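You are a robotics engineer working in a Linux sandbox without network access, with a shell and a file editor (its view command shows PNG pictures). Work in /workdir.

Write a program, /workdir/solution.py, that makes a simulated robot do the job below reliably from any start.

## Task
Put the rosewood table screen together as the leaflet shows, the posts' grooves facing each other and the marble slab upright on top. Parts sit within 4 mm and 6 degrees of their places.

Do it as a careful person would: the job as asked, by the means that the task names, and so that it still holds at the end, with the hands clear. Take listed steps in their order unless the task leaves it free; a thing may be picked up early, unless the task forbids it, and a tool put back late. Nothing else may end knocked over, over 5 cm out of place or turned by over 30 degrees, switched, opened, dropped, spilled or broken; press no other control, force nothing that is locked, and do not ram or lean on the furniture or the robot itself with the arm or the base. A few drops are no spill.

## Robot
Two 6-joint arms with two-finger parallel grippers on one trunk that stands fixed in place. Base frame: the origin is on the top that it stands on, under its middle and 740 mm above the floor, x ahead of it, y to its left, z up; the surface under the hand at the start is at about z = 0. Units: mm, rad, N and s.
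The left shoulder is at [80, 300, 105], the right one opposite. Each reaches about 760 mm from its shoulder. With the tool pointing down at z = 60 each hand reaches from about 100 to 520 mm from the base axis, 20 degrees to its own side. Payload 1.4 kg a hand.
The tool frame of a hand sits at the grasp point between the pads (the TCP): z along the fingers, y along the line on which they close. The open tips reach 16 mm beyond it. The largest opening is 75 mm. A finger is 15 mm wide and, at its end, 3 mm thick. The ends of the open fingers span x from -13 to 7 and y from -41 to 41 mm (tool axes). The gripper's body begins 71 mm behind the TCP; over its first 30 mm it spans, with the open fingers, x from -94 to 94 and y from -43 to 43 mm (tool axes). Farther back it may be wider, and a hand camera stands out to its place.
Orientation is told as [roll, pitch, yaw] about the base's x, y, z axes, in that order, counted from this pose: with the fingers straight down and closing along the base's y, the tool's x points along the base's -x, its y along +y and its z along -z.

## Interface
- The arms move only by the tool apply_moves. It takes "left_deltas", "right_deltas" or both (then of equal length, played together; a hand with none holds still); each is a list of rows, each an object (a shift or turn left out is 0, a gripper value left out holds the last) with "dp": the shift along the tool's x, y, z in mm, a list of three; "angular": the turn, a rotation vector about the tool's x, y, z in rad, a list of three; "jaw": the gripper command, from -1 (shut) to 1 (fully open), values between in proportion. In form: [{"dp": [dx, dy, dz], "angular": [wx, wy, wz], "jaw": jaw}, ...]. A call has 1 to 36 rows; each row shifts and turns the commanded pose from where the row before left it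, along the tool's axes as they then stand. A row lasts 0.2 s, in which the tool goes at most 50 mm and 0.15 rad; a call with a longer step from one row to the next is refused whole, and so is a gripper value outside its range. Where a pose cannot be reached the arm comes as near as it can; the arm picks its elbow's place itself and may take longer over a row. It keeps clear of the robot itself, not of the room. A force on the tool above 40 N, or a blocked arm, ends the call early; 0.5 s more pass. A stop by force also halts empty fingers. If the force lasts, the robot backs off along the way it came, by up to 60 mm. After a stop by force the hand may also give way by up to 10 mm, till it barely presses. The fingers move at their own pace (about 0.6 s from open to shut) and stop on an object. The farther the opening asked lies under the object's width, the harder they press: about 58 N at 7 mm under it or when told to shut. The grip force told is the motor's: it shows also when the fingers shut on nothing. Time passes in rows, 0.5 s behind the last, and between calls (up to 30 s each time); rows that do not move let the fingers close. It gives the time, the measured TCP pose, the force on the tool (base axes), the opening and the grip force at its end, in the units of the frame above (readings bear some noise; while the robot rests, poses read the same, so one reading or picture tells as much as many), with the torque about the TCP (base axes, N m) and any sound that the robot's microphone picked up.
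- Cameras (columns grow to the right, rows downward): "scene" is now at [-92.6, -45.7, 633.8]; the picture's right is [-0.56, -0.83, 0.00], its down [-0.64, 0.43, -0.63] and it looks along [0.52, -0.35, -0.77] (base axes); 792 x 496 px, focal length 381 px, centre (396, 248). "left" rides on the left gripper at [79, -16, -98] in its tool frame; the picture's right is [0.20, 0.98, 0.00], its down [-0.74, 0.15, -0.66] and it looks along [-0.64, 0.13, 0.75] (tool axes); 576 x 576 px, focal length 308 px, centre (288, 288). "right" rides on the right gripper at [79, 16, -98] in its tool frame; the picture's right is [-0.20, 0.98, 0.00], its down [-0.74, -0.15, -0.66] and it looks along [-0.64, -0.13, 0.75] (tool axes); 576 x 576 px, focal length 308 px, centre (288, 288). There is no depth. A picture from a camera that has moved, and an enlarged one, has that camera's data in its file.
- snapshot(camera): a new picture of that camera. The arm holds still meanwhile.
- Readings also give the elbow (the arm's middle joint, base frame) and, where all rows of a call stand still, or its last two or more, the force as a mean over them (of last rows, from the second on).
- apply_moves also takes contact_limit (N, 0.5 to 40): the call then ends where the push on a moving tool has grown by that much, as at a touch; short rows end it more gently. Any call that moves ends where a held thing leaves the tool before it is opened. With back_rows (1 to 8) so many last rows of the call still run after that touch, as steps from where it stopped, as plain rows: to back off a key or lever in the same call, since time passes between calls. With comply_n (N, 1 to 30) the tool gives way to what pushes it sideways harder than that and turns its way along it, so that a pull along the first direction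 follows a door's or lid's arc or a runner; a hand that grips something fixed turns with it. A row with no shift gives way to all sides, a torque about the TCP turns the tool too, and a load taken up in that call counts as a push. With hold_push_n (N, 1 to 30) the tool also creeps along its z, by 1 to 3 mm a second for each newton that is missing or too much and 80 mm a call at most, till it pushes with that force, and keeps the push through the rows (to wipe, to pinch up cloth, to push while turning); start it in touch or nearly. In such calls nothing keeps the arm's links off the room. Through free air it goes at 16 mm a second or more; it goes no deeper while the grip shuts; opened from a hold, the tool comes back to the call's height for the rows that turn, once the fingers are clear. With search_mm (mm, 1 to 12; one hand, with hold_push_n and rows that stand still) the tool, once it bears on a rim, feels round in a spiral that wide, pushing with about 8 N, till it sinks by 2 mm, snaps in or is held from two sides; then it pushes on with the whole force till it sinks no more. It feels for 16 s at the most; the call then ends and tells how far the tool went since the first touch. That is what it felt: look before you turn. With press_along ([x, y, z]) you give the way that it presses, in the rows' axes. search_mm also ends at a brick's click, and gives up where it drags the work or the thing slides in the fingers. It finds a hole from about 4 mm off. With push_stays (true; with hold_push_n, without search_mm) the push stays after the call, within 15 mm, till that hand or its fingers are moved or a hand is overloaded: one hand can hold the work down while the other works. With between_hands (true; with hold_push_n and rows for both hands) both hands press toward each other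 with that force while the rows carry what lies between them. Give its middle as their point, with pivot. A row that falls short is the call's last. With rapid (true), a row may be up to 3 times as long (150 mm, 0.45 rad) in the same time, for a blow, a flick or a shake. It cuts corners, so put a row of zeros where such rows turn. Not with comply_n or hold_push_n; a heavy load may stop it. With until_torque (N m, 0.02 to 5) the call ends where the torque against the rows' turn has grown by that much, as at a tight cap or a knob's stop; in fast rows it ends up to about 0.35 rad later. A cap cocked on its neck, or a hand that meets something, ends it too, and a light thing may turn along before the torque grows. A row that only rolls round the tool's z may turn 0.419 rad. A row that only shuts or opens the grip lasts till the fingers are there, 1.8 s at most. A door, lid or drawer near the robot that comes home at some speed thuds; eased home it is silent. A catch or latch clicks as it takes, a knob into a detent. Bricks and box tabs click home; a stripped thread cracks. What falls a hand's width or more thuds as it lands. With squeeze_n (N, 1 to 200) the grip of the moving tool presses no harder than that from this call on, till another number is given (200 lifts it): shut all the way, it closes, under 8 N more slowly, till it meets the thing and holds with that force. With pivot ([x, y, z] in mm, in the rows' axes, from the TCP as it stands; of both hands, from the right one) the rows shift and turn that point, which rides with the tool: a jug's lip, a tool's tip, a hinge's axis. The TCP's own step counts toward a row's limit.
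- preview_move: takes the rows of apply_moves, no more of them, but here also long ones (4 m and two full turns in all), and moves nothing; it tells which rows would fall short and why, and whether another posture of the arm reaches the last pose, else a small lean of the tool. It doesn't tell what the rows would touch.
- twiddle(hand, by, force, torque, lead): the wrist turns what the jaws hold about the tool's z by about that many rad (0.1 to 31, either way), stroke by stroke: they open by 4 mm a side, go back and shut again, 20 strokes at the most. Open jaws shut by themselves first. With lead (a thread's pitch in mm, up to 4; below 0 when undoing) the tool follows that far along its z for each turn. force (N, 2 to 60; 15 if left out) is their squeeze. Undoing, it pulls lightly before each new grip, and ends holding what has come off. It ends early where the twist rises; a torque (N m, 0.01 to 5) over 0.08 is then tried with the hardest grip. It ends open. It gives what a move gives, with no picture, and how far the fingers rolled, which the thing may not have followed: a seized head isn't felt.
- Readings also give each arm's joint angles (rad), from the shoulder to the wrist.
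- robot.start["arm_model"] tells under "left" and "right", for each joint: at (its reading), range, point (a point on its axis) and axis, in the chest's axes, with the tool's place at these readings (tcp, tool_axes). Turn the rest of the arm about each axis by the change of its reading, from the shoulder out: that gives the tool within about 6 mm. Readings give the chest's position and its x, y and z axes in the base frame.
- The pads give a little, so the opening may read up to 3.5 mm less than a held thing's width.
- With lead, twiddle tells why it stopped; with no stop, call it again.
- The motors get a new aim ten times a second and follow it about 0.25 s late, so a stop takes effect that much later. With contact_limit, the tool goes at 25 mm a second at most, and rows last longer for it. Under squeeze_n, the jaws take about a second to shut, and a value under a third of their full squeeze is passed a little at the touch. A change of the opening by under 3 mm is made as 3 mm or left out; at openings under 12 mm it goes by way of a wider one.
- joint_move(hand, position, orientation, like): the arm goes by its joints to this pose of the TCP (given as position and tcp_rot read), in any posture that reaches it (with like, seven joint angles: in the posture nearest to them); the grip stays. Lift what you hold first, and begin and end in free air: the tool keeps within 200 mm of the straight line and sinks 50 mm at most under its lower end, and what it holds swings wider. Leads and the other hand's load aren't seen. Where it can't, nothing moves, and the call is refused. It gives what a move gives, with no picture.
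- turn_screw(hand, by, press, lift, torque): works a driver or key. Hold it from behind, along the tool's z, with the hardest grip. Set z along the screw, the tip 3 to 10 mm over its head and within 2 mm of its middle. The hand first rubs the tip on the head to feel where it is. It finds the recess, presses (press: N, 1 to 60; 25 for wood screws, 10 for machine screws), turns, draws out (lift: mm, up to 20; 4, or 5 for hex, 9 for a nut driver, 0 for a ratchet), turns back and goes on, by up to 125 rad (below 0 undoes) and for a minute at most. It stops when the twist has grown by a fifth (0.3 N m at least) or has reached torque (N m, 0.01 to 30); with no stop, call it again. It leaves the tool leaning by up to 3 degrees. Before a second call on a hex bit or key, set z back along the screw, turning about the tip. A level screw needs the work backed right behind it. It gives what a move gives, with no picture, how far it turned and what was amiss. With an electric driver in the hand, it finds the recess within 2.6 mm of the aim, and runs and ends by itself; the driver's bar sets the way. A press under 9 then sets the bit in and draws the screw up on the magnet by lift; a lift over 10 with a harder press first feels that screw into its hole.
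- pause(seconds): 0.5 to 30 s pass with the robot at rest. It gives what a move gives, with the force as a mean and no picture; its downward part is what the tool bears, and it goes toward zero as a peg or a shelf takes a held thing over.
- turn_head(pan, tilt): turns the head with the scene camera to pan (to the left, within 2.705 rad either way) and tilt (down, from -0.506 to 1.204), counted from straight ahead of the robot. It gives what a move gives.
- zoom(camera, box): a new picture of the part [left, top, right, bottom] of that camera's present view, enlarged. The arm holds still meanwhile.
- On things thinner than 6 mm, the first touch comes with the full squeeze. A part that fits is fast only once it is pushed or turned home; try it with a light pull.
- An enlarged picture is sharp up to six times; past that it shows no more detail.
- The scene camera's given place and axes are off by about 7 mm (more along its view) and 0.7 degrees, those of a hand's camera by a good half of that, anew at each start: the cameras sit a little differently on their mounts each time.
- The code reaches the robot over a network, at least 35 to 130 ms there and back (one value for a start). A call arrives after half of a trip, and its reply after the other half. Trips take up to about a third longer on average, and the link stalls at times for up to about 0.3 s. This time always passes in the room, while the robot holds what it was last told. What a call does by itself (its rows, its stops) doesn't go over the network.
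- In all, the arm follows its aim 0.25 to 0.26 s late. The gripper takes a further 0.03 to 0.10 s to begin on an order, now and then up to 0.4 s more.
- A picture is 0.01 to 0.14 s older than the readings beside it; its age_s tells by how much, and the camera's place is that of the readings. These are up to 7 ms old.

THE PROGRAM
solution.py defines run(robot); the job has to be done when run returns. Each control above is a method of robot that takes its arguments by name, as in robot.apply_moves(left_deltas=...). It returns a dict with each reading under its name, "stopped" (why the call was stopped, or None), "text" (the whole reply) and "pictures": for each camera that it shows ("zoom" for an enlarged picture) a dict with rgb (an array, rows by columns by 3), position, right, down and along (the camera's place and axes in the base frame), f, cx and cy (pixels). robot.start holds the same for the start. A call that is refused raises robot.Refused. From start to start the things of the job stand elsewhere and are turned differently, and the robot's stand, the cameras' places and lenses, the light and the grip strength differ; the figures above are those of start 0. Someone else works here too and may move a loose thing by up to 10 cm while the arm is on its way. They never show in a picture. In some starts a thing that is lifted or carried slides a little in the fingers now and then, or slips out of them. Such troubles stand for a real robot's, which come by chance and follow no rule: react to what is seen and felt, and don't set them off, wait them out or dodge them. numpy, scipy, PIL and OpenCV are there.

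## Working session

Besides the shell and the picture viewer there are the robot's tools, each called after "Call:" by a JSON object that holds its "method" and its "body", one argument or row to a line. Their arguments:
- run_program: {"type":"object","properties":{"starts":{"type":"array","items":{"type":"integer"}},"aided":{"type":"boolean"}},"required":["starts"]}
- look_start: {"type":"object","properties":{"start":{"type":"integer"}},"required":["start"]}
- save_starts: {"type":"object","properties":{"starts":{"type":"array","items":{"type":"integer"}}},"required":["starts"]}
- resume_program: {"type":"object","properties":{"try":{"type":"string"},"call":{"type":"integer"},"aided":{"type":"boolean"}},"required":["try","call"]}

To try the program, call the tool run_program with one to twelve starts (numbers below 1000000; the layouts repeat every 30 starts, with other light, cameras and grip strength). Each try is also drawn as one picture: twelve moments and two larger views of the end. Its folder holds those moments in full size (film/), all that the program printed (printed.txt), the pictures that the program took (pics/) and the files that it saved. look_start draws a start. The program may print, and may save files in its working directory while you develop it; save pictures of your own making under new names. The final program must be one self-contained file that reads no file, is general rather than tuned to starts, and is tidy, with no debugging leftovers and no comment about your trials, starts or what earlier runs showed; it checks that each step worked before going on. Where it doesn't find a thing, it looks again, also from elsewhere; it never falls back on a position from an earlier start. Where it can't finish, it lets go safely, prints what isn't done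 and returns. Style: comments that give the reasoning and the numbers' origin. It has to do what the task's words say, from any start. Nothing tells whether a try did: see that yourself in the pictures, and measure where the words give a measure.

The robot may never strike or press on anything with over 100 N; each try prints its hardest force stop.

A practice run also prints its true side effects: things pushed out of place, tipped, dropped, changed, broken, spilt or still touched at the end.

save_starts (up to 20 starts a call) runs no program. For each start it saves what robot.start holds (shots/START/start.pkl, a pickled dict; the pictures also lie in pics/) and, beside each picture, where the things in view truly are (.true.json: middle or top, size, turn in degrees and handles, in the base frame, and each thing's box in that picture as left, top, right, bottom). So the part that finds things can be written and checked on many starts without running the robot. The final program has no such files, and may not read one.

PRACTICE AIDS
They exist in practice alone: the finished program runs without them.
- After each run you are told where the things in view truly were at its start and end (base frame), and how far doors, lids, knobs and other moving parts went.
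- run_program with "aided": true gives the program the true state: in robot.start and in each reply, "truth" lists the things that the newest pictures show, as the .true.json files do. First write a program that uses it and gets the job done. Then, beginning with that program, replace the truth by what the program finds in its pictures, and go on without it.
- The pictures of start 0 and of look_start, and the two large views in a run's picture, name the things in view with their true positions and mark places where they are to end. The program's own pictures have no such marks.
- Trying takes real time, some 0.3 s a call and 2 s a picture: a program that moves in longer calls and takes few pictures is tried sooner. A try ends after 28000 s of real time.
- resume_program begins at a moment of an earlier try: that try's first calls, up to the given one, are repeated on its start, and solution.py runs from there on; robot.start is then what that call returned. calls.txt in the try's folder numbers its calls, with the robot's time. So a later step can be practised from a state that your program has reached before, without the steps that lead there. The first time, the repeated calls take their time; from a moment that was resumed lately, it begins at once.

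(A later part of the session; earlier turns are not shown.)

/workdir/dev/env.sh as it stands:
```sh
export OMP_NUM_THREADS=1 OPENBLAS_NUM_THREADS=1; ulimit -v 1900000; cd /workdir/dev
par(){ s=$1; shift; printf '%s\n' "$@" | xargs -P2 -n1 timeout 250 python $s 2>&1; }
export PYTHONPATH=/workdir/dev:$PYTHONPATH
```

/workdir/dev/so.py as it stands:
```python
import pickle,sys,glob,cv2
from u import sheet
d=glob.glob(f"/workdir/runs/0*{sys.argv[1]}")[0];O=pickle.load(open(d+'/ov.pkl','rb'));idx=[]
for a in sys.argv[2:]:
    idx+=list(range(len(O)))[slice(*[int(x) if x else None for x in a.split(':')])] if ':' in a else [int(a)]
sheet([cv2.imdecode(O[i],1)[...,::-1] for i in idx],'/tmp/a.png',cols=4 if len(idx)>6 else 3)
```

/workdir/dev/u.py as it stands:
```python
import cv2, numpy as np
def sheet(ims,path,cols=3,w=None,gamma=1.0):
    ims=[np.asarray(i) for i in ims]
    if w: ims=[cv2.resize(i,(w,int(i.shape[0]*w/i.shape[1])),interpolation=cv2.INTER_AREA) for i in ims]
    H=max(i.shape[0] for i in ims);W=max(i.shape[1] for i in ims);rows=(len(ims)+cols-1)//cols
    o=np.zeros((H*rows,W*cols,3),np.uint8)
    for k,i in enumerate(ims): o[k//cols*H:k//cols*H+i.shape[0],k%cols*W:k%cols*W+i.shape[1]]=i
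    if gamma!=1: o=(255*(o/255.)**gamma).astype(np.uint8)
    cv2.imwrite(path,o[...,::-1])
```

```bash
cd /workdir/dev; . ./env.sh; python so.py 47_start128 259:263 272:276; ls ../runs/047_start128/pics | sed -n '1,5p'; ls ../runs/047_start128/pics | wc -l; cat ../src/i_eyes.py | sed -n 1,175p
```

```text
000_left.json
000_left.png
000_right.json
000_right.png
000_scene.json
382
# ---------------------------------------------------------------------------------------------
# Looking
# ---------------------------------------------------------------------------------------------

# Share of a model's edges that a fit finds: 0.4 to 0.85 if it is true, by the light; at most 0.33
# after a wide search in a wrong place, and under 0.2 on the bare table.
FOUND, STILL_THERE = 0.45, 0.27
LIKELY = {'leaflet': 0.15, 'post': 0.62, 'rail': 0.62}    # colour scores worth a closer look; else 0.5
HEAD_TILT = 0.887      # shows the table from the robot's foot to the leaflet
THINGS = ('holder', 'leaflet1', 'leaflet2', 'stand', 'post1', 'post2', 'rail', *SLOTS)


def node_of(camera):
    return f'{camera} camera'


def verdict(fit):
    """Whether a thing is there by this fit: True, False, or None if too little of it shows."""
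    if fit is None or fit.shown < 0.12 and fit.support < 0.6:
        return None
    return True if fit.support > STILL_THERE else False if fit.shown > 0.3 else None


class Eyes:
    def __init__(self, robot, belief, arms):
        self.robot, self.belief, self.arms = robot, belief, arms
        self.lenses = {camera: View(node_of(camera), picture) for camera, picture in robot.start['pictures'].items()}
        self.mounts = {}
        self.contents = {'holder': SLOTS}    # what stands in the things that are yet to be found
        self.fallen = set()                  # kinds of which a part may lie any way up
        self.last_seen = {}                  # where the thing of each kind was that has gone last
        # The mounts are off by some 7 mm and 0.7 degrees, the hands' by half of that; most along the view.
        belief.put('head', None, camera_pose(robot.start['pictures']['scene']), spread(0.3, 0.03))
        belief.put(node_of('scene'), 'head', np.eye(4), spread([4, 4, 8], 0.5))

    def mount(self, side):
        """Learn where a resting hand's camera is said to sit."""
        picture = self.robot.snapshot(camera=side)['pictures'][side]
        self.mounts[side] = inverse(NOMINAL[side].tool(self.belief.joints[side])) @ camera_pose(picture)
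        self.belief.put(node_of(side), side, self.mounts[side], spread([2.5, 2.5, 5], 0.3))

    def view(self, camera, window=None):
        if window is None:
            picture = self.robot.snapshot(camera=camera)['pictures'][camera]
        else:
            picture = self.robot.zoom(camera=camera, box=window)['pictures']['zoom']
        if camera in SIDES:
            joints = NOMINAL[camera].joints(camera_pose(picture) @ inverse(self.mounts[camera]))
            if np.isfinite(joints).all():
                self.arms[camera].note_joints(joints, self.belief.opening[camera])
        return View(node_of(camera), picture, window and self.lenses[camera].grey)

    def turn_head(self, pan, tilt=HEAD_TILT):
        self.robot.turn_head(pan=float(pan), tilt=float(tilt))
        picture = self.robot.snapshot(camera='scene')['pictures']['scene']
        self.belief.put('head', None, camera_pose(picture), spread(0.3, 0.03))
        return View(node_of('scene'), picture)

    def close_up(self, camera, points, margin):
        """An enlarged view of these points of the base frame, with some mm round them."""
        lens = self.lenses[camera]
        seen = apply(inverse(self.belief.pose(lens.camera)), points)
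        if camera == 'scene' and not lens.covers(seen, 25).all():
            x, y, z = points.mean(0) - self.belief.pose('head')[:3, 3]
            self.turn_head(np.arctan2(y, x), min(np.arctan2(-z, np.hypot(x, y)), 1.2))
            seen = apply(inverse(self.belief.pose(lens.camera)), points)
        pixels, border = lens.project(seen), margin * lens.focal / np.maximum(seen[:, 2:], 50)
        low, high = np.clip([(pixels - border).min(0), (pixels + border).max(0)], 0, lens.size)
        share = max(((high - low) / lens.size).max(), 1 / 5)
        if share > 0.9:
            return self.view(camera)
        low = np.clip((low + high - share * lens.size) / 2, 0, (1 - share) * lens.size)
        return self.view(camera, np.r_[low, low + share * lens.size].round().tolist())

    def corners(self, names):
        return np.vstack([apply(self.belief.pose(name), shape_of(name).corners) for name in names])

    def freedoms(self, name):
        """Covariances of how a thing may have moved, when it has: the likely way first."""
        parent, pose = self.belief.parent[name], self.belief.local[name]
        if parent is None:
            return [on_table(name, pose, 10, 6)]
        if parent in SIDES:
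            # Between the pads it slides downward, and hardly turns.  Seen edge on, it would fit
            # many a wrong pose if it were given more freedom.
            down = np.r_[unit(self.belief.pose(parent)[2, :3] * [1, 0, 1]), 0, 0, 0]
            slides = spread([0.8, 0.3, 0.8], np.array([0.5, 1.5, 0.5])) + 7 ** 2 * np.outer(down, down)
            return [adjoint(inverse(pose)) @ cov @ adjoint(inverse(pose)).T
                    for cov in (slides, spread([5, 0.3, 5], np.array([0.5, 4, 0.5])))]
        if parent == 'holder':    # its slots are wide enough to lean in
            return [spread([0.7, 0.8, 0.4], np.array([6, 1.5, 1.5])), spread([2, 2, 5], np.array([10, 4, 3]))]
        if name in BARS:    # they can push the posts aside, or bind
            return [spread([2.5, 1.2, height], np.array([1.2, 0.7, 0.7])) for height in (0.7, 15)]
        splay = [spread(0.3, np.array([0.6, 3.0, 0.5]))] * (kind_of(name) == 'post')
        return [spread([0.6, 0.8, 3], 1.5), *splay, spread([0.6, 0.8, 6], 1.5)]

    def around(self, eye):
        """The bodies other than the camera's own housing."""
        return [(owner, body, pose) for owner, body, pose in self.belief.bodies()
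                if not body.holds(apply(inverse(pose), eye[None, :3, 3]), 3.0)[0]]

    def model(self, view, name):
        """The thing with all that stands in it, and whatever may hide them in this view."""
        belief, family = self.belief, self.belief.family(name)
        members = [(shape_of(member), np.eye(4) if member == name else belief.local[member]) for member in family]
        eye = belief.pose(view.camera)
        others = [(body, inverse(eye) @ pose, 8.0 if owner in SIDES and node_of(owner) != view.camera else 1.0)
                  for owner, body, pose in self.around(eye) if owner not in family]
        return members, others

    def fit(self, view, name, slack_cov=0.0):
        members, others = self.model(view, name)
        expected = self.belief.relative(view.camera, name)[0]
        return fit_model(view, members, expected, self.belief.doubt(view.camera, name) + slack_cov, others)

    def recognise(self, view, name):
        """Correct the belief by this view of a thing.  True, False, or None if too little shows."""
        if name == 'slab' and node_of(self.belief.parent[name]) == view.camera:
            if slide := slide_of(view, SHAPES[name], self.belief.relative(view.camera, name)[0]):
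                self.belief.local[name] = self.belief.local[name] @ shift(z=-slide)
                self.belief.loosen(name, spread([1, 0.2, 1.5], 0.3))
        freedoms = self.freedoms(name)
        self.belief.loosen(name, 0.04 ** 2 * freedoms[0])
        fit, taken = self.fit(view, name), 0.0
        least = STILL_THERE if self.belief.parent[name] in SIDES else FOUND    # the grip tells that it is there
        for freedom in freedoms:
            moved = fit and self.fit(view, name, freedom)
            if moved and moved.shown > 0.12 and moved.support > least and outdoes(view, moved, fit):
                fit, taken = moved, freedom
        self.belief.loosen(name, taken)
        if verdict(fit):
            self.belief.observe(view.camera, name, fit.pose, fit.information)
        return verdict(fit)

    def view_of(self, camera, names):
        doubt = max(np.sqrt(self.belief.doubt(node_of(camera), name).diagonal()[:3].max()) for name in names)
        points = self.corners([member for name in names for member in self.belief.family(name)])
        return self.close_up(camera, points, 14 + 2.5 * doubt)

    def look(self, camera, names):
        """Look at the things in one picture; tells for each whether it was there."""
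        view = self.view_of(camera, names)
        return {name: self.recognise(view, name) for name in names}

    def has_risen(self, camera, name):
        """Whether a thing that should lie on the table is seen to have been pulled up."""
        view = self.close_up(camera, self.corners([name]), 40)
        down, up = self.fit(view, name), self.fit(view, name, spread([1.5, 1.5, 15], np.array([3, 3, 1])))
        return bool(down and up and outdoes(view, up, down) and (self.belief.pose(view.camera) @ up.pose)[2, 3] > 7)

    def forget(self, name):
        if self.belief.parent[name] is not None or kind_of(name) == 'bracket':
            self.fallen.add(kind_of(name))
        self.last_seen[kind_of(name)] = self.corners([name]).mean(0) * [1, 1, 0]
        self.contents[name] = {member: self.belief.local[member] for member in self.belief.family(name)[1:]}
        self.belief.drop(name)

    def on_table(self):
        return [name for name in self.belief.things() if self.belief.parent[name] is None and kind_of(name) != 'leaflet']

    def forget_loose_parts(self):
        """When the work is stuck, one of them may have been taken for another."""
        for name in self.on_table():
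            if kind_of(name) in ORDER:
                self.forget(name)

    def review(self):
        """Look again at all that is known, and forget what has gone."""
        for name in self.on_table():
            view = self.view_of('scene', [name])
            if self.recognise(view, name) is False:
                self.forget(name)
                continue
            # Parts that stand in it are partly hidden: good enough to count them, not to measure them.
            for member in self.belief.family(name)[1:]:
```

View /tmp/a.png

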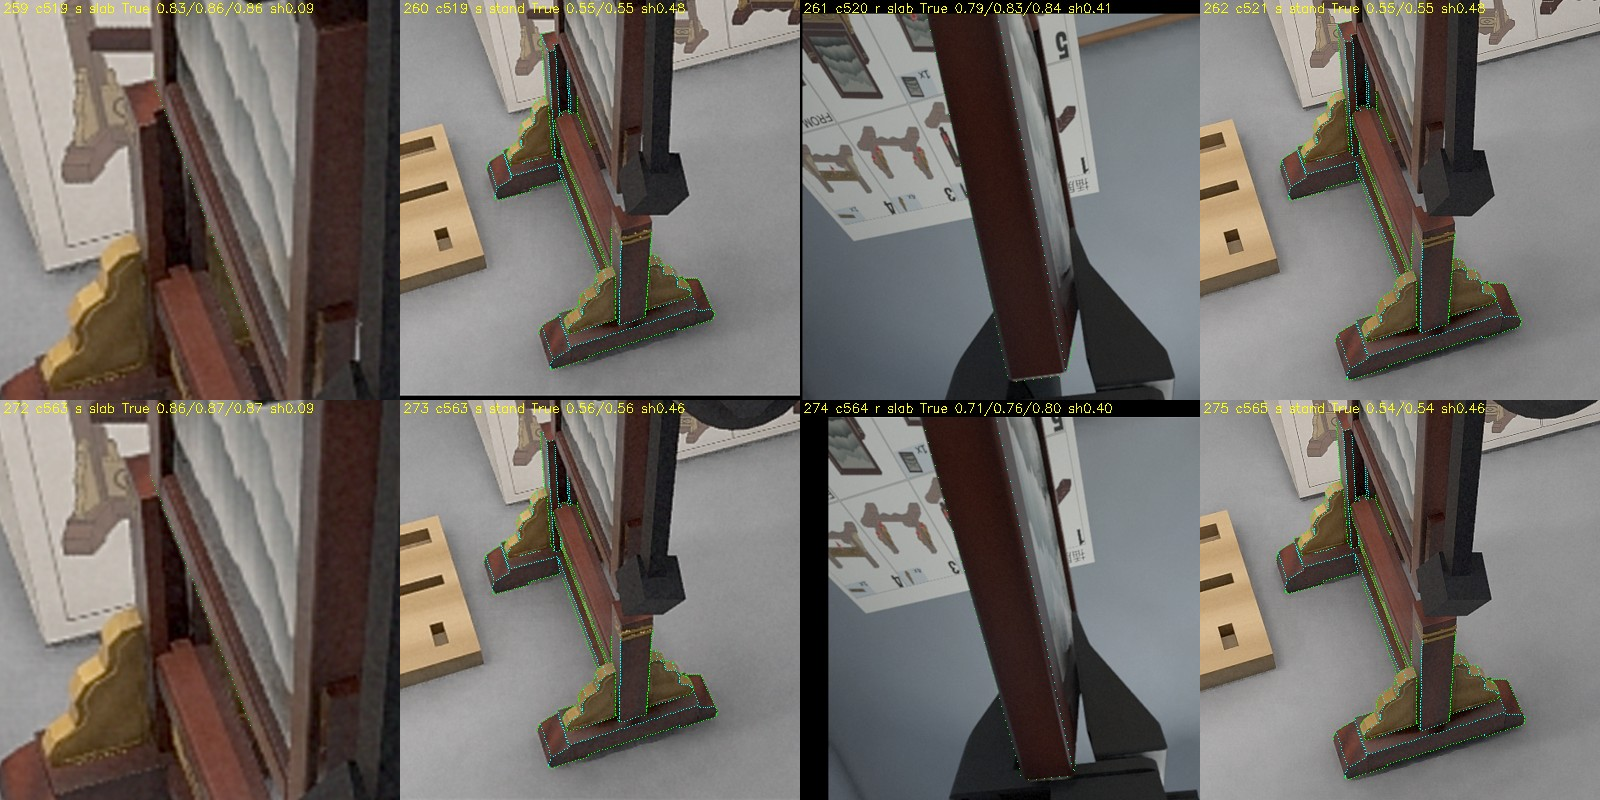

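```bash
cd /workdir/dev; . ./env.sh; ./lg 47_start117 618 705 "line to|settled|jaw" | cut -c1-150 | head -70; sed -n 175,326p ../src/i_eyes.py
```

```text
[618] fit 271 c618 l stand True 0.55/0.55 sh0.46 f 308 [0.4 -1. 0.7 0.2 -0.2 -0. ]
[618] fit 272 c618 l holder True 0.95/0.98 sh0.13 f 308 [-0.9 -0. -0.1 -0. 0. 0.1]
[619] fit 273 c619 l panel id 0.47 sh0.25 f 680 [0. 0.2 -0.1 -4.1 -0. -0.1]
[620] fit 274 c620 l panel id 0.50 sh0.17 f 807 [0. -0.4 25.5 0. 0. 0. ]
[623] fit 275 c623 l stand True 0.58/0.58 sh0.42 f 308 [0.7 -0.6 0. -0.1 0.1 -0. ]
[623] fit 276 c623 l holder None 0.16/0.33 sh0.06 f 308 [0. -0.2 -0. -0. -0. 0. ]
[625] fit 277 c625 l panel id 0.43 sh0.17 f 719 [0. -0.1 9.2 0.1 0.1 0.1]
[631] fit 278 c631 r stand True 0.39/0.39 sh0.39 f 308 [-1. -1.3 0.8 -0.2 0.3 -0.1]
[638] fit 279 c638 l holder True 0.89/0.91 sh0.87 f 308 [1.5 -1.3 -0. -0. -0.1 -0.3]
[639] credit panel support 0.41 match 0.00 size 130 -> 0
[639] fit 280 c639 l panel id 0.41 sh0.47 f 902 [0. 0.9 -1.7 -10.7 1.4 -0.2]
[645] fit 281 c645 l stand True 0.40/0.40 sh0.15 f 308 [0.5 1.4 0.6 0.1 -0.1 0.1]
[645] fit 282 c645 l holder True 0.91/0.92 sh0.29 f 308 [0.7 0. 0.3 0. -0. -0.1]
[646] fit 283 c646 l panel id 0.13 sh0.14 f 1117 [-0.3 -3.5 7.2 15.3 4.6 3.9]
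[652] fit 284 c652 l stand True 0.57/0.56 sh0.43 f 308 [0. 1.7 0.5 0.1 -0.1 0.1]
[652] fit 285 c652 l holder True 0.83/0.84 sh0.12 f 308 [-0.1 -0.2 -0. -0. 0. 0.1]
[654] fit 286 c654 l panel id 0.85 sh0.17 f 740 [0. -0.3 28.6 0. 0.1 0.1]
[657] fit 287 c657 l holder True 0.95/0.94 sh0.25 f 308 [-0.9 -0.7 -0.5 -0.1 0.2 -0.1]
[659] ## c659 Trouble: not found: panel.
[661] ## take stock
[664] fit 288 c664 s stand True 0.51/0.52 sh0.62 f 1028 [-0.2 -0. -0.4 0. 0. 0. ]
[665] fit 289 c665 s holder True 0.85/0.85 sh0.64 f 1839 [0. 0.3 0.1 0. -0. 0. ]
[673] fit 290 c673 s panel id 0.05 sh0.18 f 1950 [-0. -0.5 -29.1 0. 0. -0. ]
[676] fit 291 c676 l stand True 0.48/0.48 sh0.50 f 308 [0.4 -0.4 0.2 -0.1 -0.1 0.1]
[676] fit 292 c676 l holder True 0.82/0.81 sh0.11 f 308 [0.4 0.2 -0. 0. -0. -0. ]
[677] fit 293 c677 l panel id 0.03 sh0.11 f 1161 [0.1 1.2 2.7 -10.8 1.7 -1.4]
[678] credit panel support 0.51 match 0.00 size 205 -> 0
[678] fit 294 c678 l panel id 0.51 sh0.68 f 815 [-0. 0.2 -0.2 0.4 -0. -0. ]
[681] fit 295 c681 l stand True 0.54/0.54 sh0.46 f 308 [-0.1 1.4 0.2 0.1 -0.1 0.2]
[681] fit 296 c681 l holder True 0.90/0.90 sh0.22 f 308 [-1. -0.1 -0.1 -0. 0. -0.1]
[682] credit panel support 0.47 match 1.00 size 120 -> 224
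[682] fit 297 c682 l panel id 0.47 sh0.49 f 834 [0. -0.3 0.6 7.1 0.1 0.2]
[684] ## offsets post1[-0. -0.2 -0. ] post2[-0. -0.1 -0. ] slab[-0.3 -0.1 -0.1]
[687] fit 298 c687 r stand True 0.43/0.43 sh0.58 f 308 [-1.1 1.1 1. 0.2 0.1 -0.1]
[687] fit 299 c687 r holder True 0.60/0.61 sh0.55 f 308 [-1. 0.2 0.2 0. 0. 0.2]
[688] fit 300 c688 r post1 True 0.58/0.63/0.61/0.63 sh0.42 f 515 [0. -0. 0.1 0.3 0.1 -0.3]
[688] fit 301 c688 r post2 True 0.57/0.58/0.58/0.58 sh0.36 f 515 [-0. -0. 0. 0.3 -0.1 -0.3]
[688] fit 302 c688 r slab True 0.77/0.77/0.77 sh0.39 f 515 [0.4 0.2 -0.6 -0.8 0.1 0.1]
[693] fit 303 c693 s stand True 0.52/0.53 sh0.60 f 1024 [-0.1 -0.3 -0.7 0. 0. -0. ]
[693] fit 304 c693 s post1 True 0.62/0.66/0.65/0.65 sh0.30 f 1024 [0. 0. 0.1 -0.2 -0.1 -0.1]
[693] fit 305 c693 s post2 True 0.75/0.74/0.74/0.73 sh0.85 f 1024 [-0. -0. 0. 0.2 0. -0.1]
[693] fit 306 c693 s slab True 0.47/0.53/0.57 sh0.74 f 1024 [0.1 0.1 -0.1 0.8 -0.1 0. ]
[693] ## offsets post1[-0.1 0.1 0.1] post2[-0.1 -0.4 0. ] slab[0.5 -0. -0.8]
[693] ## c693 1204s plan(1s) None
[693] ## c693 Trouble: no way is found to go on.
[693] ## take stock
[694] fit 307 c694 s stand True 0.53/0.53 sh0.61 f 1048 [0. 0.2 -0.1 0. -0. -0. ]
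[695] fit 308 c695 s holder True 0.53/0.53 sh0.61 f 1853 [0.8 0.2 0.1 0. -0. 0. ]
[695] ## offsets post1[-0.1 0.1 0.1] post2[-0.1 -0.4 0. ] slab[0.5 -0. -0.8]
[698] fit 309 c698 r stand True 0.46/0.46 sh0.58 f 308 [0.6 1.4 0.4 0.1 -0. -0.2]
[698] fit 310 c698 r holder True 0.63/0.63 sh0.56 f 308 [-0.3 0.2 0.2 0. -0. 0. ]
[699] fit 311 c699 r post1 True 0.50/0.59/0.53/0.59 sh0.41 f 499 [0.1 -0. 0. 0.2 0.4 -0.3]
[699] fit 312 c699 r post2 True 0.48/0.54/0.49/0.54 sh0.39 f 499 [-0.1 -0. 0. 0.6 -0.3 -0.4]
[699] fit 313 c699 r slab True 0.79/0.82/0.83 sh0.43 f 499 [-1.1 0.3 -0.9 -0.4 0. 0.2]
[702] fit 314 c702 s stand True 0.48/0.50 sh0.63 f 1032 [-0.1 -0.1 -0. 0. 0. 0. ]
[702] fit 315 c702 s post1 True 0.60/0.66/0.64/0.66 sh0.33 f 1032 [0. 0. 0.1 -0.1 -0.2 -0.2]
[702] fit 316 c702 s post2 True 0.70/0.73/0.73/0.73 sh0.84 f 1032 [-0. -0. 0. 0.1 0.1 0. ]
[702] fit 317 c702 s slab True 0.52/0.51/0.58 sh0.74 f 1032 [0.4 0.3 -0.1 1. 0.3 0.4]
[702] ## offsets post1[-0.2 0.1 0. ] post2[-0.3 -0.5 0. ] slab[-0.3 -0.3 -0.9]
[702] ## c702 1218s plan(1s) None
[702] ## c702 Trouble: no way is found to go on.
[702] ## take stock
[703] fit 318 c703 s stand True 0.54/0.54 sh0.63 f 1052 [-0.1 0.1 -0. 0. 0. 0. ]
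[704] fit 319 c704 s holder True 0.54/0.54 sh0.61 f 1857 [0.1 -0.1 0. 0. -0. 0.1]
[704] ## offsets post1[-0.2 0.1 0. ] post2[-0.3 -0.5 0. ] slab[-0.3 -0.3 -0.9]
            for member in self.belief.family(name)[1:]:
                if verdict(self.fit(view, member)) is False and self.recognise(view, member) is False:
                    self.forget(member)

    def missing(self, kind=None):
        """The things to be looked for; what stands in a missing thing will be found with it."""
        elsewhere = [member for name, members in self.contents.items() if name not in self.belief.parent
                     for member in members]
        return [name for name in THINGS if kind in (None, kind_of(name))
                and name not in self.belief.parent and name not in elsewhere]

    def lacking(self):
        """A leaflet is only an obstacle, and one that the head cannot see is out of the way."""
        return [name for name in self.missing() if kind_of(name) != 'leaflet']

    def suppose(self, name, parent, pose):
        self.belief.put(name, parent, pose, spread(0.1, 0.1))
        self.belief.loosen(name, self.freedoms(name)[-1])
        for member, place in self.contents.get(name, {}).items():
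            self.belief.put(member, name, place, spread([0.7, 0.7, 0.3], 0.8))

    def credit(self, view, name, fit):
        """How strongly edges and colours speak for a fit; 0 if they leave doubt."""
        members, others = self.model(view, name)
        others = [(shape, fit.pose @ place) for shape, place in members[1:]] + [other[:2] for other in others]
        # A true fit matches by 0.7 or more.  A leaflet is printed all over, so there only the edges tell.
        match = 0.85 if kind_of(name) == 'leaflet' else colour_match(view, shape_of(name), fit.pose, others)
        if fit.support + 0.4 * (match - 0.7) < FOUND or match < 0.6:
            return 0.0
        # Each edge that is found speaks for a model, and each that is missing against it.
        # A post that is taken end for end has nearly as many, but its match is 0.1 lower.
        return (fit.support - STILL_THERE) * fit.edges.weights.sum() + 200 * match

    def identify(self, camera, guesses):
        """Enlarge the place of these guesses (kind, parent, pose) and take the one that fits best.

        Returns the thing's name, or None, and whether it is sure.
        """
        belief = self.belief
        points = [apply(belief.pose(parent) @ pose, SHAPES[kind].corners) for kind, parent, pose in guesses]
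        view, trials = self.close_up(camera, np.vstack(points), 30), []
        for kind, parent, pose in guesses:
            for name in self.missing(kind)[:1]:
                self.suppose(name, parent, pose)
                fit = self.fit(view, name)
                if fit and fit.shown > 0.35 and (credit := self.credit(view, name, fit)):
                    off = (belief.pose(view.camera) @ fit.pose - belief.pose(name))[:3] @ [*SHAPES[kind].centre, 1]
                    if parent is None or off[2] > -6:    # it cannot be lower than its seat
                        trials.append((credit, fit, np.linalg.norm(off), name, parent, pose))
                belief.drop(name)
        if not trials:
            return None, False
        _, fit, distance, name, *place = max(trials, key=lambda trial: trial[0])
        self.suppose(name, *place)
        belief.observe(view.camera, name, fit.pose, fit.information)
        # A fit that has come a long way may have stopped short of the truth; for a leaflet that will do.
        sure = distance < 18 or kind_of(name) == 'leaflet'
        if kind_of(name) in ('post', 'rail'):
            sure &= ends_show(view, shape_of(name), fit.pose, [other[:2] for other in self.model(view, name)[1]])
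        return name, sure

    def try_usual_places(self, camera, kind):
        """A part that has got away may well be in a slot or seat, and look there like one that lies."""
        for parent, places in (('holder', SLOTS), ('stand', SEATS)):
            for pose in (pose for seat, pose in places.items() if kind_of(seat) == kind):
                taken = any(gap(pose, self.belief.local[name])[0] < 10 for name in self.belief.family(parent)[1:])
                if parent in self.belief.parent and kind in self.fallen and self.missing(kind) and not taken:
                    poses = pose @ turn(Z, np.arange(4 if kind == 'post' else 1) * 90 * DEG)
                    self.identify(camera, [(kind, parent, turned) for turned in poses])

    def survey(self):
        """Search the whole table with the head's camera."""
        if not self.lacking():
            return
        shots = [(self.turn_head(pan), self.belief.pose('head')) for pan in (0.35, -0.7)]
        for kind in dict.fromkeys(map(kind_of, THINGS)):
            self.try_usual_places('scene', kind)
            for view, head in shots:
                self.comb('scene', view, head @ self.belief.local[view.camera], kind)

    def glance(self, side):
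        """Take in all that a hand's camera sees."""
        view = self.view(side)
        for name in self.on_table():
            self.recognise(view, name)
        for kind in dict.fromkeys(map(kind_of, self.lacking())):
            self.try_usual_places(side, kind)
            self.comb(side, view, self.belief.pose(view.camera), kind)

    def in_sight(self, side, q, points):
        """For each posture, which points the hand's camera would see well."""
        cameras = self.belief.linkage(side).tool(q) @ self.mounts[side]
        rays = points - cameras[:, None, :3, 3]
        seen, distance = rays @ cameras[:, :3, :3], np.linalg.norm(rays, axis=2)
        # The fingers cover the lower half of the picture.
        return (self.lenses[side].covers(seen, 110) & (seen[..., 1] < 0)
                & (distance < 420) & (rays[..., 2] < -0.55 * distance))

    def hidden(self, points):
        """Which of the points the head's camera cannot see."""
        eye = self.belief.pose(node_of('scene'))[:3, 3]
        hidden = np.zeros(len(points), bool)
        for _, body, pose in self.belief.bodies():
            hidden |= body.hides(apply(inverse(pose), eye[None])[0], apply(inverse(pose), points), 5.0)
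            hidden &= ~body.holds(apply(inverse(pose), points), 5.0)
        return hidden

    def comb(self, camera, view, eye, kind):
        """Try the likeliest places for a missing kind of thing in one view."""
        if not self.missing(kind):
            return
        covered = silhouettes(view, eye, [piece[1:] for piece in self.around(eye)], 1)
        found = [place for rest in self.rests(kind) for place in search(view, eye, covered, kind, rest)]
        found = [(score, pose, apply(pose, SHAPES[kind].centre[None])) for score, pose in found
                 if score > LIKELY.get(kind, 0.5)]
        tried = []
        # A thing that has fallen or been moved is seldom over 100 mm from where it was.
        for _, pose, centre in sorted(found, key=lambda place: max(
                np.linalg.norm(place[2] - self.last_seen.get(kind, place[2])) - 100, 0) / 300 - place[0]):
            if not self.missing(kind) or len(tried) > 2:
                break
            taken = any(shape_of(name).holds(apply(inverse(at), centre), 12.0)[0]
                        for name, at in self.belief.scene().items())
            if not taken and all(np.linalg.norm(centre - other) > 15 for other in tried):
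                tried.append(centre)
                self.make_sure(camera, kind, pose)

    def make_sure(self, camera, kind, pose):
        """Identify what lies at a likely place; if that leaves doubt, once more from where the fit ended."""
        for _ in range(2):
            name, sure = self.identify(camera, self.look_alikes(kind, pose))
            if sure or name is None:
                return
            kind, pose = kind_of(name), self.belief.pose(name)
            self.belief.drop(name)

    def rests(self, kind):
        return RESTS.get(kind, [])[:None if kind in self.fallen else 1]

    def look_alikes(self, kind, pose):
        """Guesses that show much the same patch of colour."""
        centre = shift(*(pose @ [*SHAPES[kind].centre, 1])[:2])
        if kind in ('holder', 'stand'):
            return [(kind, None, centre @ end @ inverse(centre) @ pose) for end in BOTH_WAYS]
        if kind not in ('post', 'rail'):
            return [(kind, None, pose)]
        length = pose[:3, Z if kind == 'post' else X]
        lying = centre @ turn(Z, np.arctan2(length[1], length[0]))
        return [('rail', None, lying)] + [('post', None, lying @ end @ rest)
                                          for rest in self.rests('post') for end in BOTH_WAYS]
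```

```bash
cd /workdir/dev; . ./env.sh; ./lg 47_start117 430 617 "line to|settled|jaw|tops" | grep -E "panel|##" | cut -c1-150 | head -50; python so.py 47_start117 279 294 297 303
```

```text
[455] ## c455 882s plan(1s) panel:l -> panel tilt 22 drop 24
[460] fit 180 c460 l panel True 0.49/0.51/0.50 sh0.91 f 308 [-0.6 -0.6 -0.1 0.5 0.5 0.2]
[462] fit 182 c462 l panel True 0.54/0.56/0.55 sh0.86 f 308 [-0.2 0.1 -0. 0.1 -0.3 -0.1]
[468] fit 183 c468 l panel True 0.62/0.62/0.60 sh0.49 f 536 [0.3 -0. 0.3 -0.1 -0. 0.1]
[473] fit 189 c473 l panel True 0.61/0.65/0.65 sh0.49 f 480 [0. 0. 0.1 0.1 -0. 0.1]
[475] fit 193 c475 l panel True 0.61/0.66/0.64 sh0.49 f 484 [0. 0. 0. 0. -0. 0.]
[478] fit 195 c478 s panel True-MOVED 0.47/0.62/0.63 sh0.70 f 992 [0.8 -0.2 -2.6 0.2 -0.7 -0.2]
[479] fit 199 c479 l panel True 0.56/0.65/0.65 sh0.49 f 487 [0.4 -0. 1. -0.2 -0.1 -0.1]
[494] fit 202 c494 l panel True 0.46/0.50/0.48 sh0.46 f 404 [-0.4 -0.1 -0.1 0.1 0.1 -0. ]
[497] ## take stock
[506] fit 211 c506 r panel True 0.58/0.68/0.68 sh0.69 f 590 [0. 0.1 0. 0.7 0. -0. ]
[511] fit 215 c511 s panel True 0.77/0.78/0.81 sh0.67 f 1274 [0. 0.3 -0. 0.3 -0. -0.1]
[511] ## c511 967s plan(1s) rail:l -> rail tilt 22 drop 0
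[553] ## take stock
[562] ## c562 1037s plan(0s) slab:l -> slab tilt 50 drop 0
[605] ## take stock
[606] fit 268 c606 s panel False 0.04/0.34/0.26 sh0.33 f 1043 [0. 0. -0. -0. -0. -0.]
[615] fit 270 c615 s panel id 0.05 sh0.18 f 1958 [-0. -0.5 -29.3 0. 0. -0. ]
```

View /tmp/a.png

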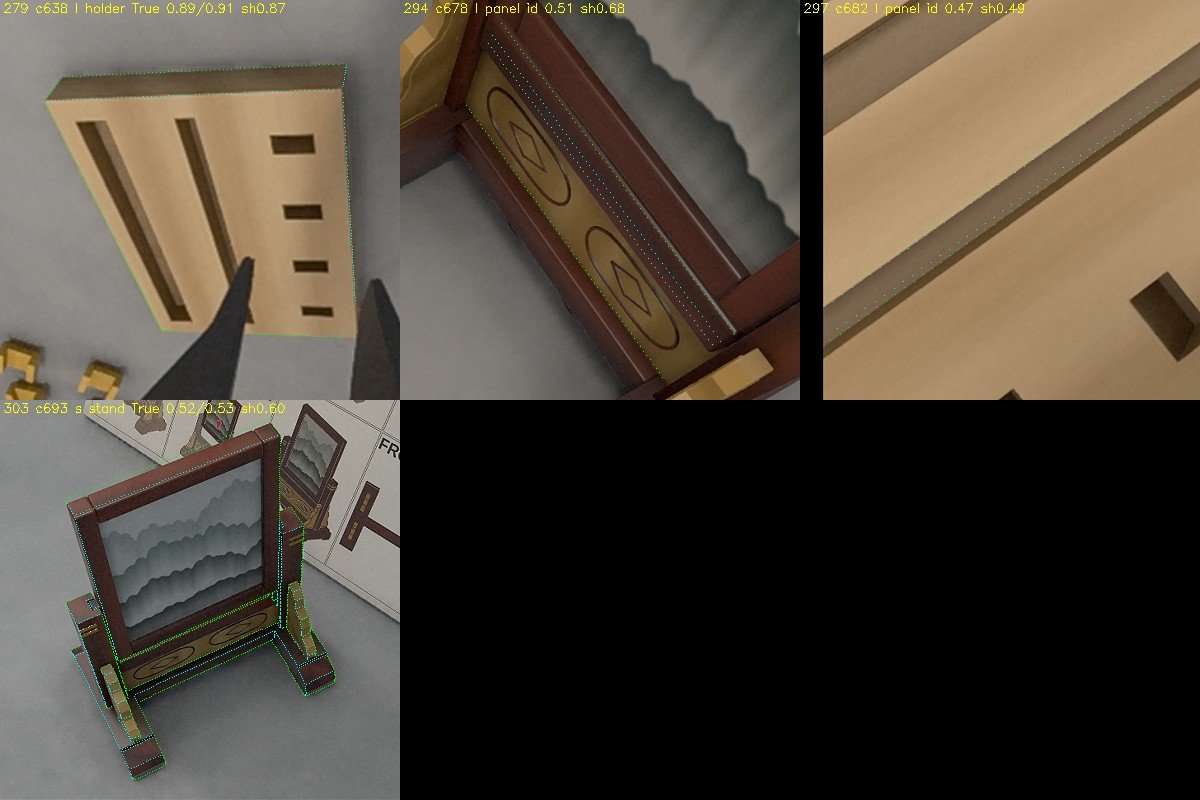

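```bash
cd /workdir/dev; . ./env.sh; grep -n "def hides" -A22 ../src/a_geometry.py; grep -n "def visible_edges" -A40 ../src/e_vision.py; grep -n "def colour_match" -A32 ../src/e_vision.py; grep -n "def silhouettes" -A18 ../src/e_vision.py; grep -E "^\[(562|511)\]   at" ../runs/047_start117/log.txt | cut -c1-120
```

```text
166:    def hides(self, eye, points, grow=0.0, beyond=1.0):
167-        """Whether it meets the lines of sight to the points, lengthened `beyond` times."""
168-        hidden = np.zeros(len(points), bool)
169-        near = np.linalg.norm(np.cross(unit(points - eye), self.centre - eye), axis=1)
170-        near = near < self.radius + 2 * grow
171-        if near.any():
172-            rate = self.faces[..., :3] @ (points[near] - eye).T
173-            rate[np.abs(rate) < 1e-9] = 1e-9
174-            cross = (grow - self.faces[..., :3] @ eye - self.faces[..., 3])[..., None] / rate
175-            enters = np.where(rate < 0, cross, 0).max(1)
176-            leaves = np.where(rate > 0, cross, beyond).min(1)
177-            hidden[near] = (np.maximum(enters, 0) < np.minimum(leaves, beyond)).any(0)
178-        return hidden
179-
180-
181-class Shape(Body):
182-    """A thing's body, with sample points along the edges that a camera can see.
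183-
184-    `holes` add the rims of mortises.  Edges of the solids numbered in `rounded` show only where
185-    they are the outline.
186-    """
187-
188-    def __init__(self, solids, colour, holes=(), rounded=(), step=2.0):
105:def visible_edges(view, members, pose, others):
106-    """The edge samples that should show, and the share of the model's own that this is.
107-
108-    `members` are shapes with their poses in one rigid frame, whose pose before the camera is
109-    `pose`; `others` are bodies with their poses before the camera, and a margin for each.
110-    """
111-    parts, total = [], 0
112-    for shape, place in members:
113-        shown, air = shape.seen_from(inverse(pose @ place)[:3, 3])
114-        total += shown.sum()
115-        seen = apply(pose @ place, shape.points)
116-        shown &= view.covers(seen)
117-        seen -= 0.5 * unit(seen)
118-        mates = [(body, pose @ at, 0.0) for body, at in members if at is not place]
119-        for body, at, margin in mates + others:
120-            back = inverse(at)
121-            shown[shown] = ~body.hides(back[:3, 3], apply(back, seen[shown]), margin)
122-        parts.append((apply(place, shape.points[shown]), shape.ways[shown] @ place[:3, :3].T,
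123-                      np.where(air[shown], 1.0, 0.5), shape.siblings[shown], air[shown]))
124-    edges = Edges(*map(np.concatenate, zip(*parts)))
125-    return edges, len(edges.points) / max(total, 1)
126-
127-
128-def likely_poses(view, edges, pose, cov, count=3):
129-    """Poses, among those that the covariance allows, whose edges lie on edges of the picture.
130-
131-    Mostly the model is just shifted in the picture, so every shift is tried; the changes of its
132-    look are covered by random draws.
133-    """
134-    edges = Edges(*(field[::len(edges.points) // 130 + 1] for field in edges))
135-    motion = view.motion(pose, edges.points)
136-    common = motion.mean(0)
137-    scale = np.median(view.normals(pose, edges)[2])
138-    shifts = common @ cov @ common.T + 0.5 * np.eye(2)
139-    warp = np.sqrt(np.einsum('nik,kl,nil->', motion - common, cov, motion - common) / len(motion))
140-    factor = min(1.0, 1.6 / scale, 22 / (scale * np.sqrt(np.trace(shifts))))
141-    reach = int(2.8 * np.sqrt(shifts.diagonal().max()) * scale * factor) + 1
142-    maps = edge_maps(view.channels, factor, reach)
143-    steps = np.arange(-reach, reach + 1) / (scale * factor)
144-    steps = np.dstack(np.meshgrid(steps, steps))
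145-    unlikely = 0.006 * np.einsum('yxi,ij,yxj->yx', steps, np.linalg.inv(shifts), steps)
293:def colour_match(view, shape, pose, others):
294-    """How well a thing's colour fills its outline and ends there: 1 at best, 0 by chance.
295-
296-    The poses of the thing and of the other bodies are in the camera's frame.
297-    """
298-    looks, free = view.colour(shape.colour), ~silhouettes(view, np.eye(4), others, 2)
299-    own, wider = (silhouettes(view, np.eye(4), [(shape, pose)], int(grow * view.focal / pose[2, 3])) for grow in (0, 6))
300-    inside, beside = looks[own & free], looks[wider & ~own & free]
301-    return (inside.sum() + 1) / (inside.size + 1) - beside.sum() / (beside.size + 1)
302-
303-
304-def ends_show(view, shape, pose, others):
305-    """Whether both ends of a long thing are in sight, and its colour stops at them.
306-
307-    Only the ends tell a post from the rail or from the table's wooden rim, and its top from its foot.
308-    """
309-    looks, free = view.colour(shape.colour), ~silhouettes(view, np.eye(4), others, 2)
310-    way = 15 * np.eye(3)[np.ptp(shape.corners, axis=0).argmax()]
311-    own, *slid = (silhouettes(view, np.eye(4), [(shape, pose @ shift(*k * way))], 1) for k in (0, 1, -1))
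312-    ends = [(free[own & ~back], looks[on & ~own & free]) for on, back in (slid, slid[::-1])]
313-    return view.covers(apply(pose, shape.corners)).all() and all(
314-        tip.sum() > 0.5 * tip.size and beyond.sum() <= 0.5 * beyond.size for tip, beyond in ends)
315-
316-
317-def lookup(view, eye, image, points, default):
318-    """The image's values at points of the base frame; the default outside the picture."""
319-    seen = apply(inverse(eye), points)
320-    x, y = np.moveaxis(np.clip(view.project(seen) + 0.5, 0, view.size - 1).astype(int), -1, 0)
321-    return np.where(view.covers(seen, 0), image[y, x], default)
322-
323-
324-def search(view, eye, covered, kind, rest):
325-    """Places on the table where the colours fit the thing lying as `rest`: (score, pose), best first.
280:def silhouettes(view, eye, bodies, grow):
281-    """Mask of the pixels that these bodies (with poses in the base frame) cover."""
282-    mask = np.zeros(view.rgb.shape[:2], np.uint8)
283-    for body, pose in bodies:
284-        for solid in body.solids:
285-            seen = apply(inverse(eye) @ pose, solid)
286-            if (seen[:, 2] > 20).sum() >= 3:
287-                outline = cv2.convexHull(view.project(seen[seen[:, 2] > 20]).astype(np.int32))
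288-                cv2.fillConvexPoly(mask, outline, 1)
289-                cv2.polylines(mask, [outline], True, 1, 2 * grow + 1)
290-    return mask > 0
291-
292-
293-def colour_match(view, shape, pose, others):
294-    """How well a thing's colour fills its outline and ends there: 1 at best, 0 by chance.
295-
296-    The poses of the thing and of the other bodies are in the camera's frame.
297-    """
298-    looks, free = view.colour(shape.colour), ~silhouettes(view, np.eye(4), others, 2)
[511]   at leaflet1 [510.4 -43.6 132.2] rel [ 436.3   19.7    0.3   -0.1    0.5 -130.3]
[511]   at stand [262.   55.   13.9] rel [262.   55.    0.1  -0.    0.  -62.2]
[511]   at rail [168.5 -97.2   8. ] rel [168.5 -97.2  -0.    0.   -0.   74.1]
[511]   at post1 [298.4 -14.1  81.3] rel [ 78.   -0.   27.7  -0.   -0.2 179.8]
[511]   at post2 [225.5 123.9  81.3] rel [-78.    0.   27.6   0.1  -0.    0.3]
[511]   at holder [340.9 396.2  10.4] rel [344.2 394.8  -0.   -0.    0.  -22.6]
[511]   at bracket1 [323.9  -0.6  52.1] rel [ 78.   29.   27.6  -0.   -0.  -90. ]
[511]   at bracket2 [251.8 137.7  52.1] rel [-78.   29.6  27.6  -0.5  -0.2 -89.9]
[511]   at bracket3 [272.3 -27.7  51.8] rel [ 77.9 -29.6  27.3   0.4  -0.5  89.9]
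[511]   at bracket4 [199.9 110.4  52.5] rel [-78.  -29.2  27.9   0.1  -0.2  90. ]
[511]   at panel [262.   55.   46.8] rel [ 0.   0.1 27.5  0.4  0.  -0.1]
[511]   at slab [387.1 377.   88.5] rel [46.4  0.   6.   0.   0.  90. ]
[562]   at leaflet1 [510.5 -43.7 132.1] rel [ 436.4   19.6    0.3   -0.1    0.5 -130.3]
[562]   at stand [262.   55.1  13.9] rel [262.   55.1   0.1  -0.    0.  -62.2]
[562]   at rail [261.5  54.5  46.8] rel [  0.2  -0.7  38.7  -0.    0.  180. ]
[562]   at post1 [298.3 -14.   81.2] rel [  78.    -0.    27.6    0.1    0.3 -180. ]
[562]   at post2 [225.5 124.   81.3] rel [-78.    0.   27.6   0.1  -0.1   0.1]
[562]   at holder [341.4 396.6  10.4] rel [344.7 395.2   0.   -0.    0.  -22.3]
[562]   at bracket1 [323.9  -0.5  52. ] rel [ 78.   29.   27.6  -0.   -0.  -90. ]
[562]   at bracket2 [251.8 137.8  52.1] rel [-78.   29.6  27.6  -0.5  -0.2 -89.9]
[562]   at bracket3 [272.3 -27.6  51.7] rel [ 77.9 -29.6  27.3   0.4  -0.5  89.9]
[562]   at bracket4 [199.9 110.5  52.5] rel [-78.  -29.2  27.9   0.1  -0.2  90. ]
[562]   at panel [262.   55.1  46.8] rel [ 0.   0.1 27.5  0.4  0.  -0.1]
[562]   at slab [387.6 377.6  88.5] rel [46.4  0.   6.   0.   0.  90. ]
```

```bash
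cd /workdir/dev; . ./env.sh; cat ../src/b_parts.py; python so.py 47_start117 266:270 280 286
```

```text
# ---------------------------------------------------------------------------------------------
# The kit.  All sizes were measured in enlarged pictures of the parts, to about 0.2 mm.
# ---------------------------------------------------------------------------------------------

FOOT_TOP = 27.6        # height of the stand's feet and beam
POST_X = 78.0          # centre mortises, from the middle of the stand
BRACKET_Y = 29.0       # outer mortises, from the middle of a foot
POST_LENGTH = 125.0    # above the shoulder
TENON_X = 73.5         # ends of panel, rail and slab, from their middle
GROOVE_X = 74.0        # floors of the grooves, from the middle of the stand
PANEL_HEIGHT = 38.4
RAIL_HEIGHT = 16.0
SLAB_HEIGHT = 165.0
HOLDER_TOP = 20.8
SLOT_DEPTH = 14.8
LEAFLET_TOP = (135.0, 265.0)    # its upper edge, behind and above the lower one


def stand_shape():
    """x along the beam, origin on the table."""
    width = (64.1, 92.0)
    end = prism([(47.8, 0), (63.3, 0), (63.3, 9), (60.9, 16.7), (47.8, 24)], X, width)
    foot = [box(width, (-47.8, 47.8), (3.9, FOOT_TOP))]
    foot += both([end, box(width, (34.5, 47.8), (0, 3.9))], Y)
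    beam = box((-64.1, 64.1), (-8.8, 8.8), (14, FOOT_TOP))
    mortises = [box((-6.25, 6.25), (-6.25, 6.25), (9, FOOT_TOP)) + [POST_X, 0, 0]]
    mortises += both([box((-4.25, 4.25), (-9.25, 9.25), (13, FOOT_TOP)) + [POST_X, BRACKET_Y, 0]], Y)
    return Shape(both(foot, X) + [beam], 'rosewood', holes=both(mortises, X))


def post_shape():
    """Upright, groove toward +x, origin at the shoulder above the square tenon."""
    length = (0, POST_LENGTH)
    return Shape([box((-9, 4), (-10, 10), length), *both([box((4, 9), (4.5, 10), length)], Y),
                  chamfered(6, 6, (-18, 0), below=(1.5, 2))], 'rosewood')


def bracket_shape():
    """Upright, straight edge toward +x, origin at the shoulder above the tenon."""
    carved = [(-16.5, 0), (-17.5, 7), (-13.5, 14.5), (-5.8, 20.5), (-5.5, 31), (-2, 40), (6, 45),
              (7, 55), (11.5, 62), (17.9, 62.7)]
    slices = [prism([low, high, (18, high[1]), (18, low[1])], Y, (-4, 4))
              for low, high in zip(carved, carved[1:])]
    return Shape(slices + [chamfered(9, 4, (-14, 0), below=(1.3, 2))], 'boxwood')


def panel_shape():
    """x along it, origin under its middle (as for the rail and the slab)."""
    return Shape([chamfered(TENON_X, 4, (0, PANEL_HEIGHT), (1.3, 2.5), (1.3, 2.5))], 'boxwood')


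def rail_shape():
    section = [(y * side, z) for side in (-1, 1) for y, z in ((7.8, 0), (9, 1.2), (9, 14.8), (7.8, 16))]
    return Shape([prism(section, X, (-68.2, 68.2)),
                  chamfered(TENON_X, 4, (0, RAIL_HEIGHT), (1.3, 2), (1.3, 2))], 'rosewood', rounded=[0])


def slab_shape():
    return Shape([box((-67.8, 67.8), (-7, 7), (0, SLAB_HEIGHT)),
                  chamfered(TENON_X, 4, (0, 70), below=(1.3, 2.5))], 'rosewood')


def holder_shape():
    """x from the brackets toward the slab, origin on the table under the panel."""
    return Shape([box((-71.7, 64.6), (-86, 86), (0, HOLDER_TOP))], 'boxwood')


def leaflet_shape():
    """An easel, y away from the reader, origin under the middle of its front edge."""
    ridge = [np.multiply(LEAFLET_TOP, k / 6) for k in range(7)] + [(193, 0)]
    slices = [np.unique(prism([a, b, (b[0], 0), (a[0], 0)], X, (-210, 210)), axis=0)
              for a, b in zip(ridge, ridge[1:])]
    return Shape(slices, 'paper', step=8.0)


SHAPES = {'stand': stand_shape(), 'post': post_shape(), 'bracket': bracket_shape(),
          'panel': panel_shape(), 'rail': rail_shape(), 'slab': slab_shape(),
          'holder': holder_shape(), 'leaflet': leaflet_shape()}


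def kind_of(name):
    """Things and seats of one kind are told apart by a number: 'post1', 'post2'."""
    return name.rstrip('0123456789')


def shape_of(name):
    return SHAPES[kind_of(name)]


# How things rest on the table, with the middle of their footprint over the origin.
# The first is how a thing is delivered or set down; the others, lying along x, come only of a fall.
RESTS = {'post': [shift(53.5, 0, 9 + roll % 2) @ turn(Y, -90 * DEG) @ turn(Z, roll * 90 * DEG) for roll in range(4)],
         'bracket': [shift(z=14), *(shift(24, 0, 4) @ turn(Y, -90 * DEG) @ turn(Z, np.array([90, -90]) * DEG))],
         **{kind: [np.eye(4)] for kind in ('stand', 'rail', 'holder', 'leaflet')}}

# Where the parts stand in the holder as it is delivered.
SLOTS = {**{f'bracket{n + 1}': shift(-48, y, HOLDER_TOP) for n, y in enumerate((-60, -20, 20, 60))},
         'panel': shift(0, 0, 6) @ turn(Z, 90 * DEG), 'slab': shift(46.4, 0, 6) @ turn(Z, 90 * DEG)}

# Where they belong on the stand: grooves and straight edges face inward.
SEATS = {'post1': shift(POST_X, 0, FOOT_TOP) @ turn(Z, np.pi), 'post2': shift(-POST_X, 0, FOOT_TOP),
         **{f'bracket{n + 1}': shift(x * POST_X, y * BRACKET_Y, FOOT_TOP) @ turn(Z, -y * 90 * DEG)
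            for n, (x, y) in enumerate(((1, 1), (-1, 1), (1, -1), (-1, -1)))},
         'panel': shift(z=FOOT_TOP), 'rail': shift(z=FOOT_TOP + PANEL_HEIGHT),
         'slab': shift(z=FOOT_TOP + PANEL_HEIGHT + RAIL_HEIGHT)}
BARS = ('panel', 'rail', 'slab')    # these slide down the posts' grooves
ORDER = ('post', 'bracket', *BARS)

# How far a part travels from the mouth of its mortise or grooves down to its seat.
TRAVEL = {'post': 18.0, 'bracket': 14.0, 'panel': POST_LENGTH, 'rail': POST_LENGTH - PANEL_HEIGHT,
          'slab': POST_LENGTH - PANEL_HEIGHT - RAIL_HEIGHT}

# In N, from how far the arm sags under them.
WEIGHTS = {'stand': 2.5, 'post': 0.4, 'bracket': 0.1, 'panel': 0.4, 'rail': 0.4, 'slab': 3.0}

# Turns that leave a part as it was.
HALF_TURN = turn(Z, np.pi)
BOTH_WAYS = np.array([np.eye(4), HALF_TURN])
SYMMETRIES = {'post': BOTH_WAYS[:1], 'bracket': BOTH_WAYS[:1], 'panel': BOTH_WAYS, 'rail': BOTH_WAYS, 'slab': BOTH_WAYS}
```

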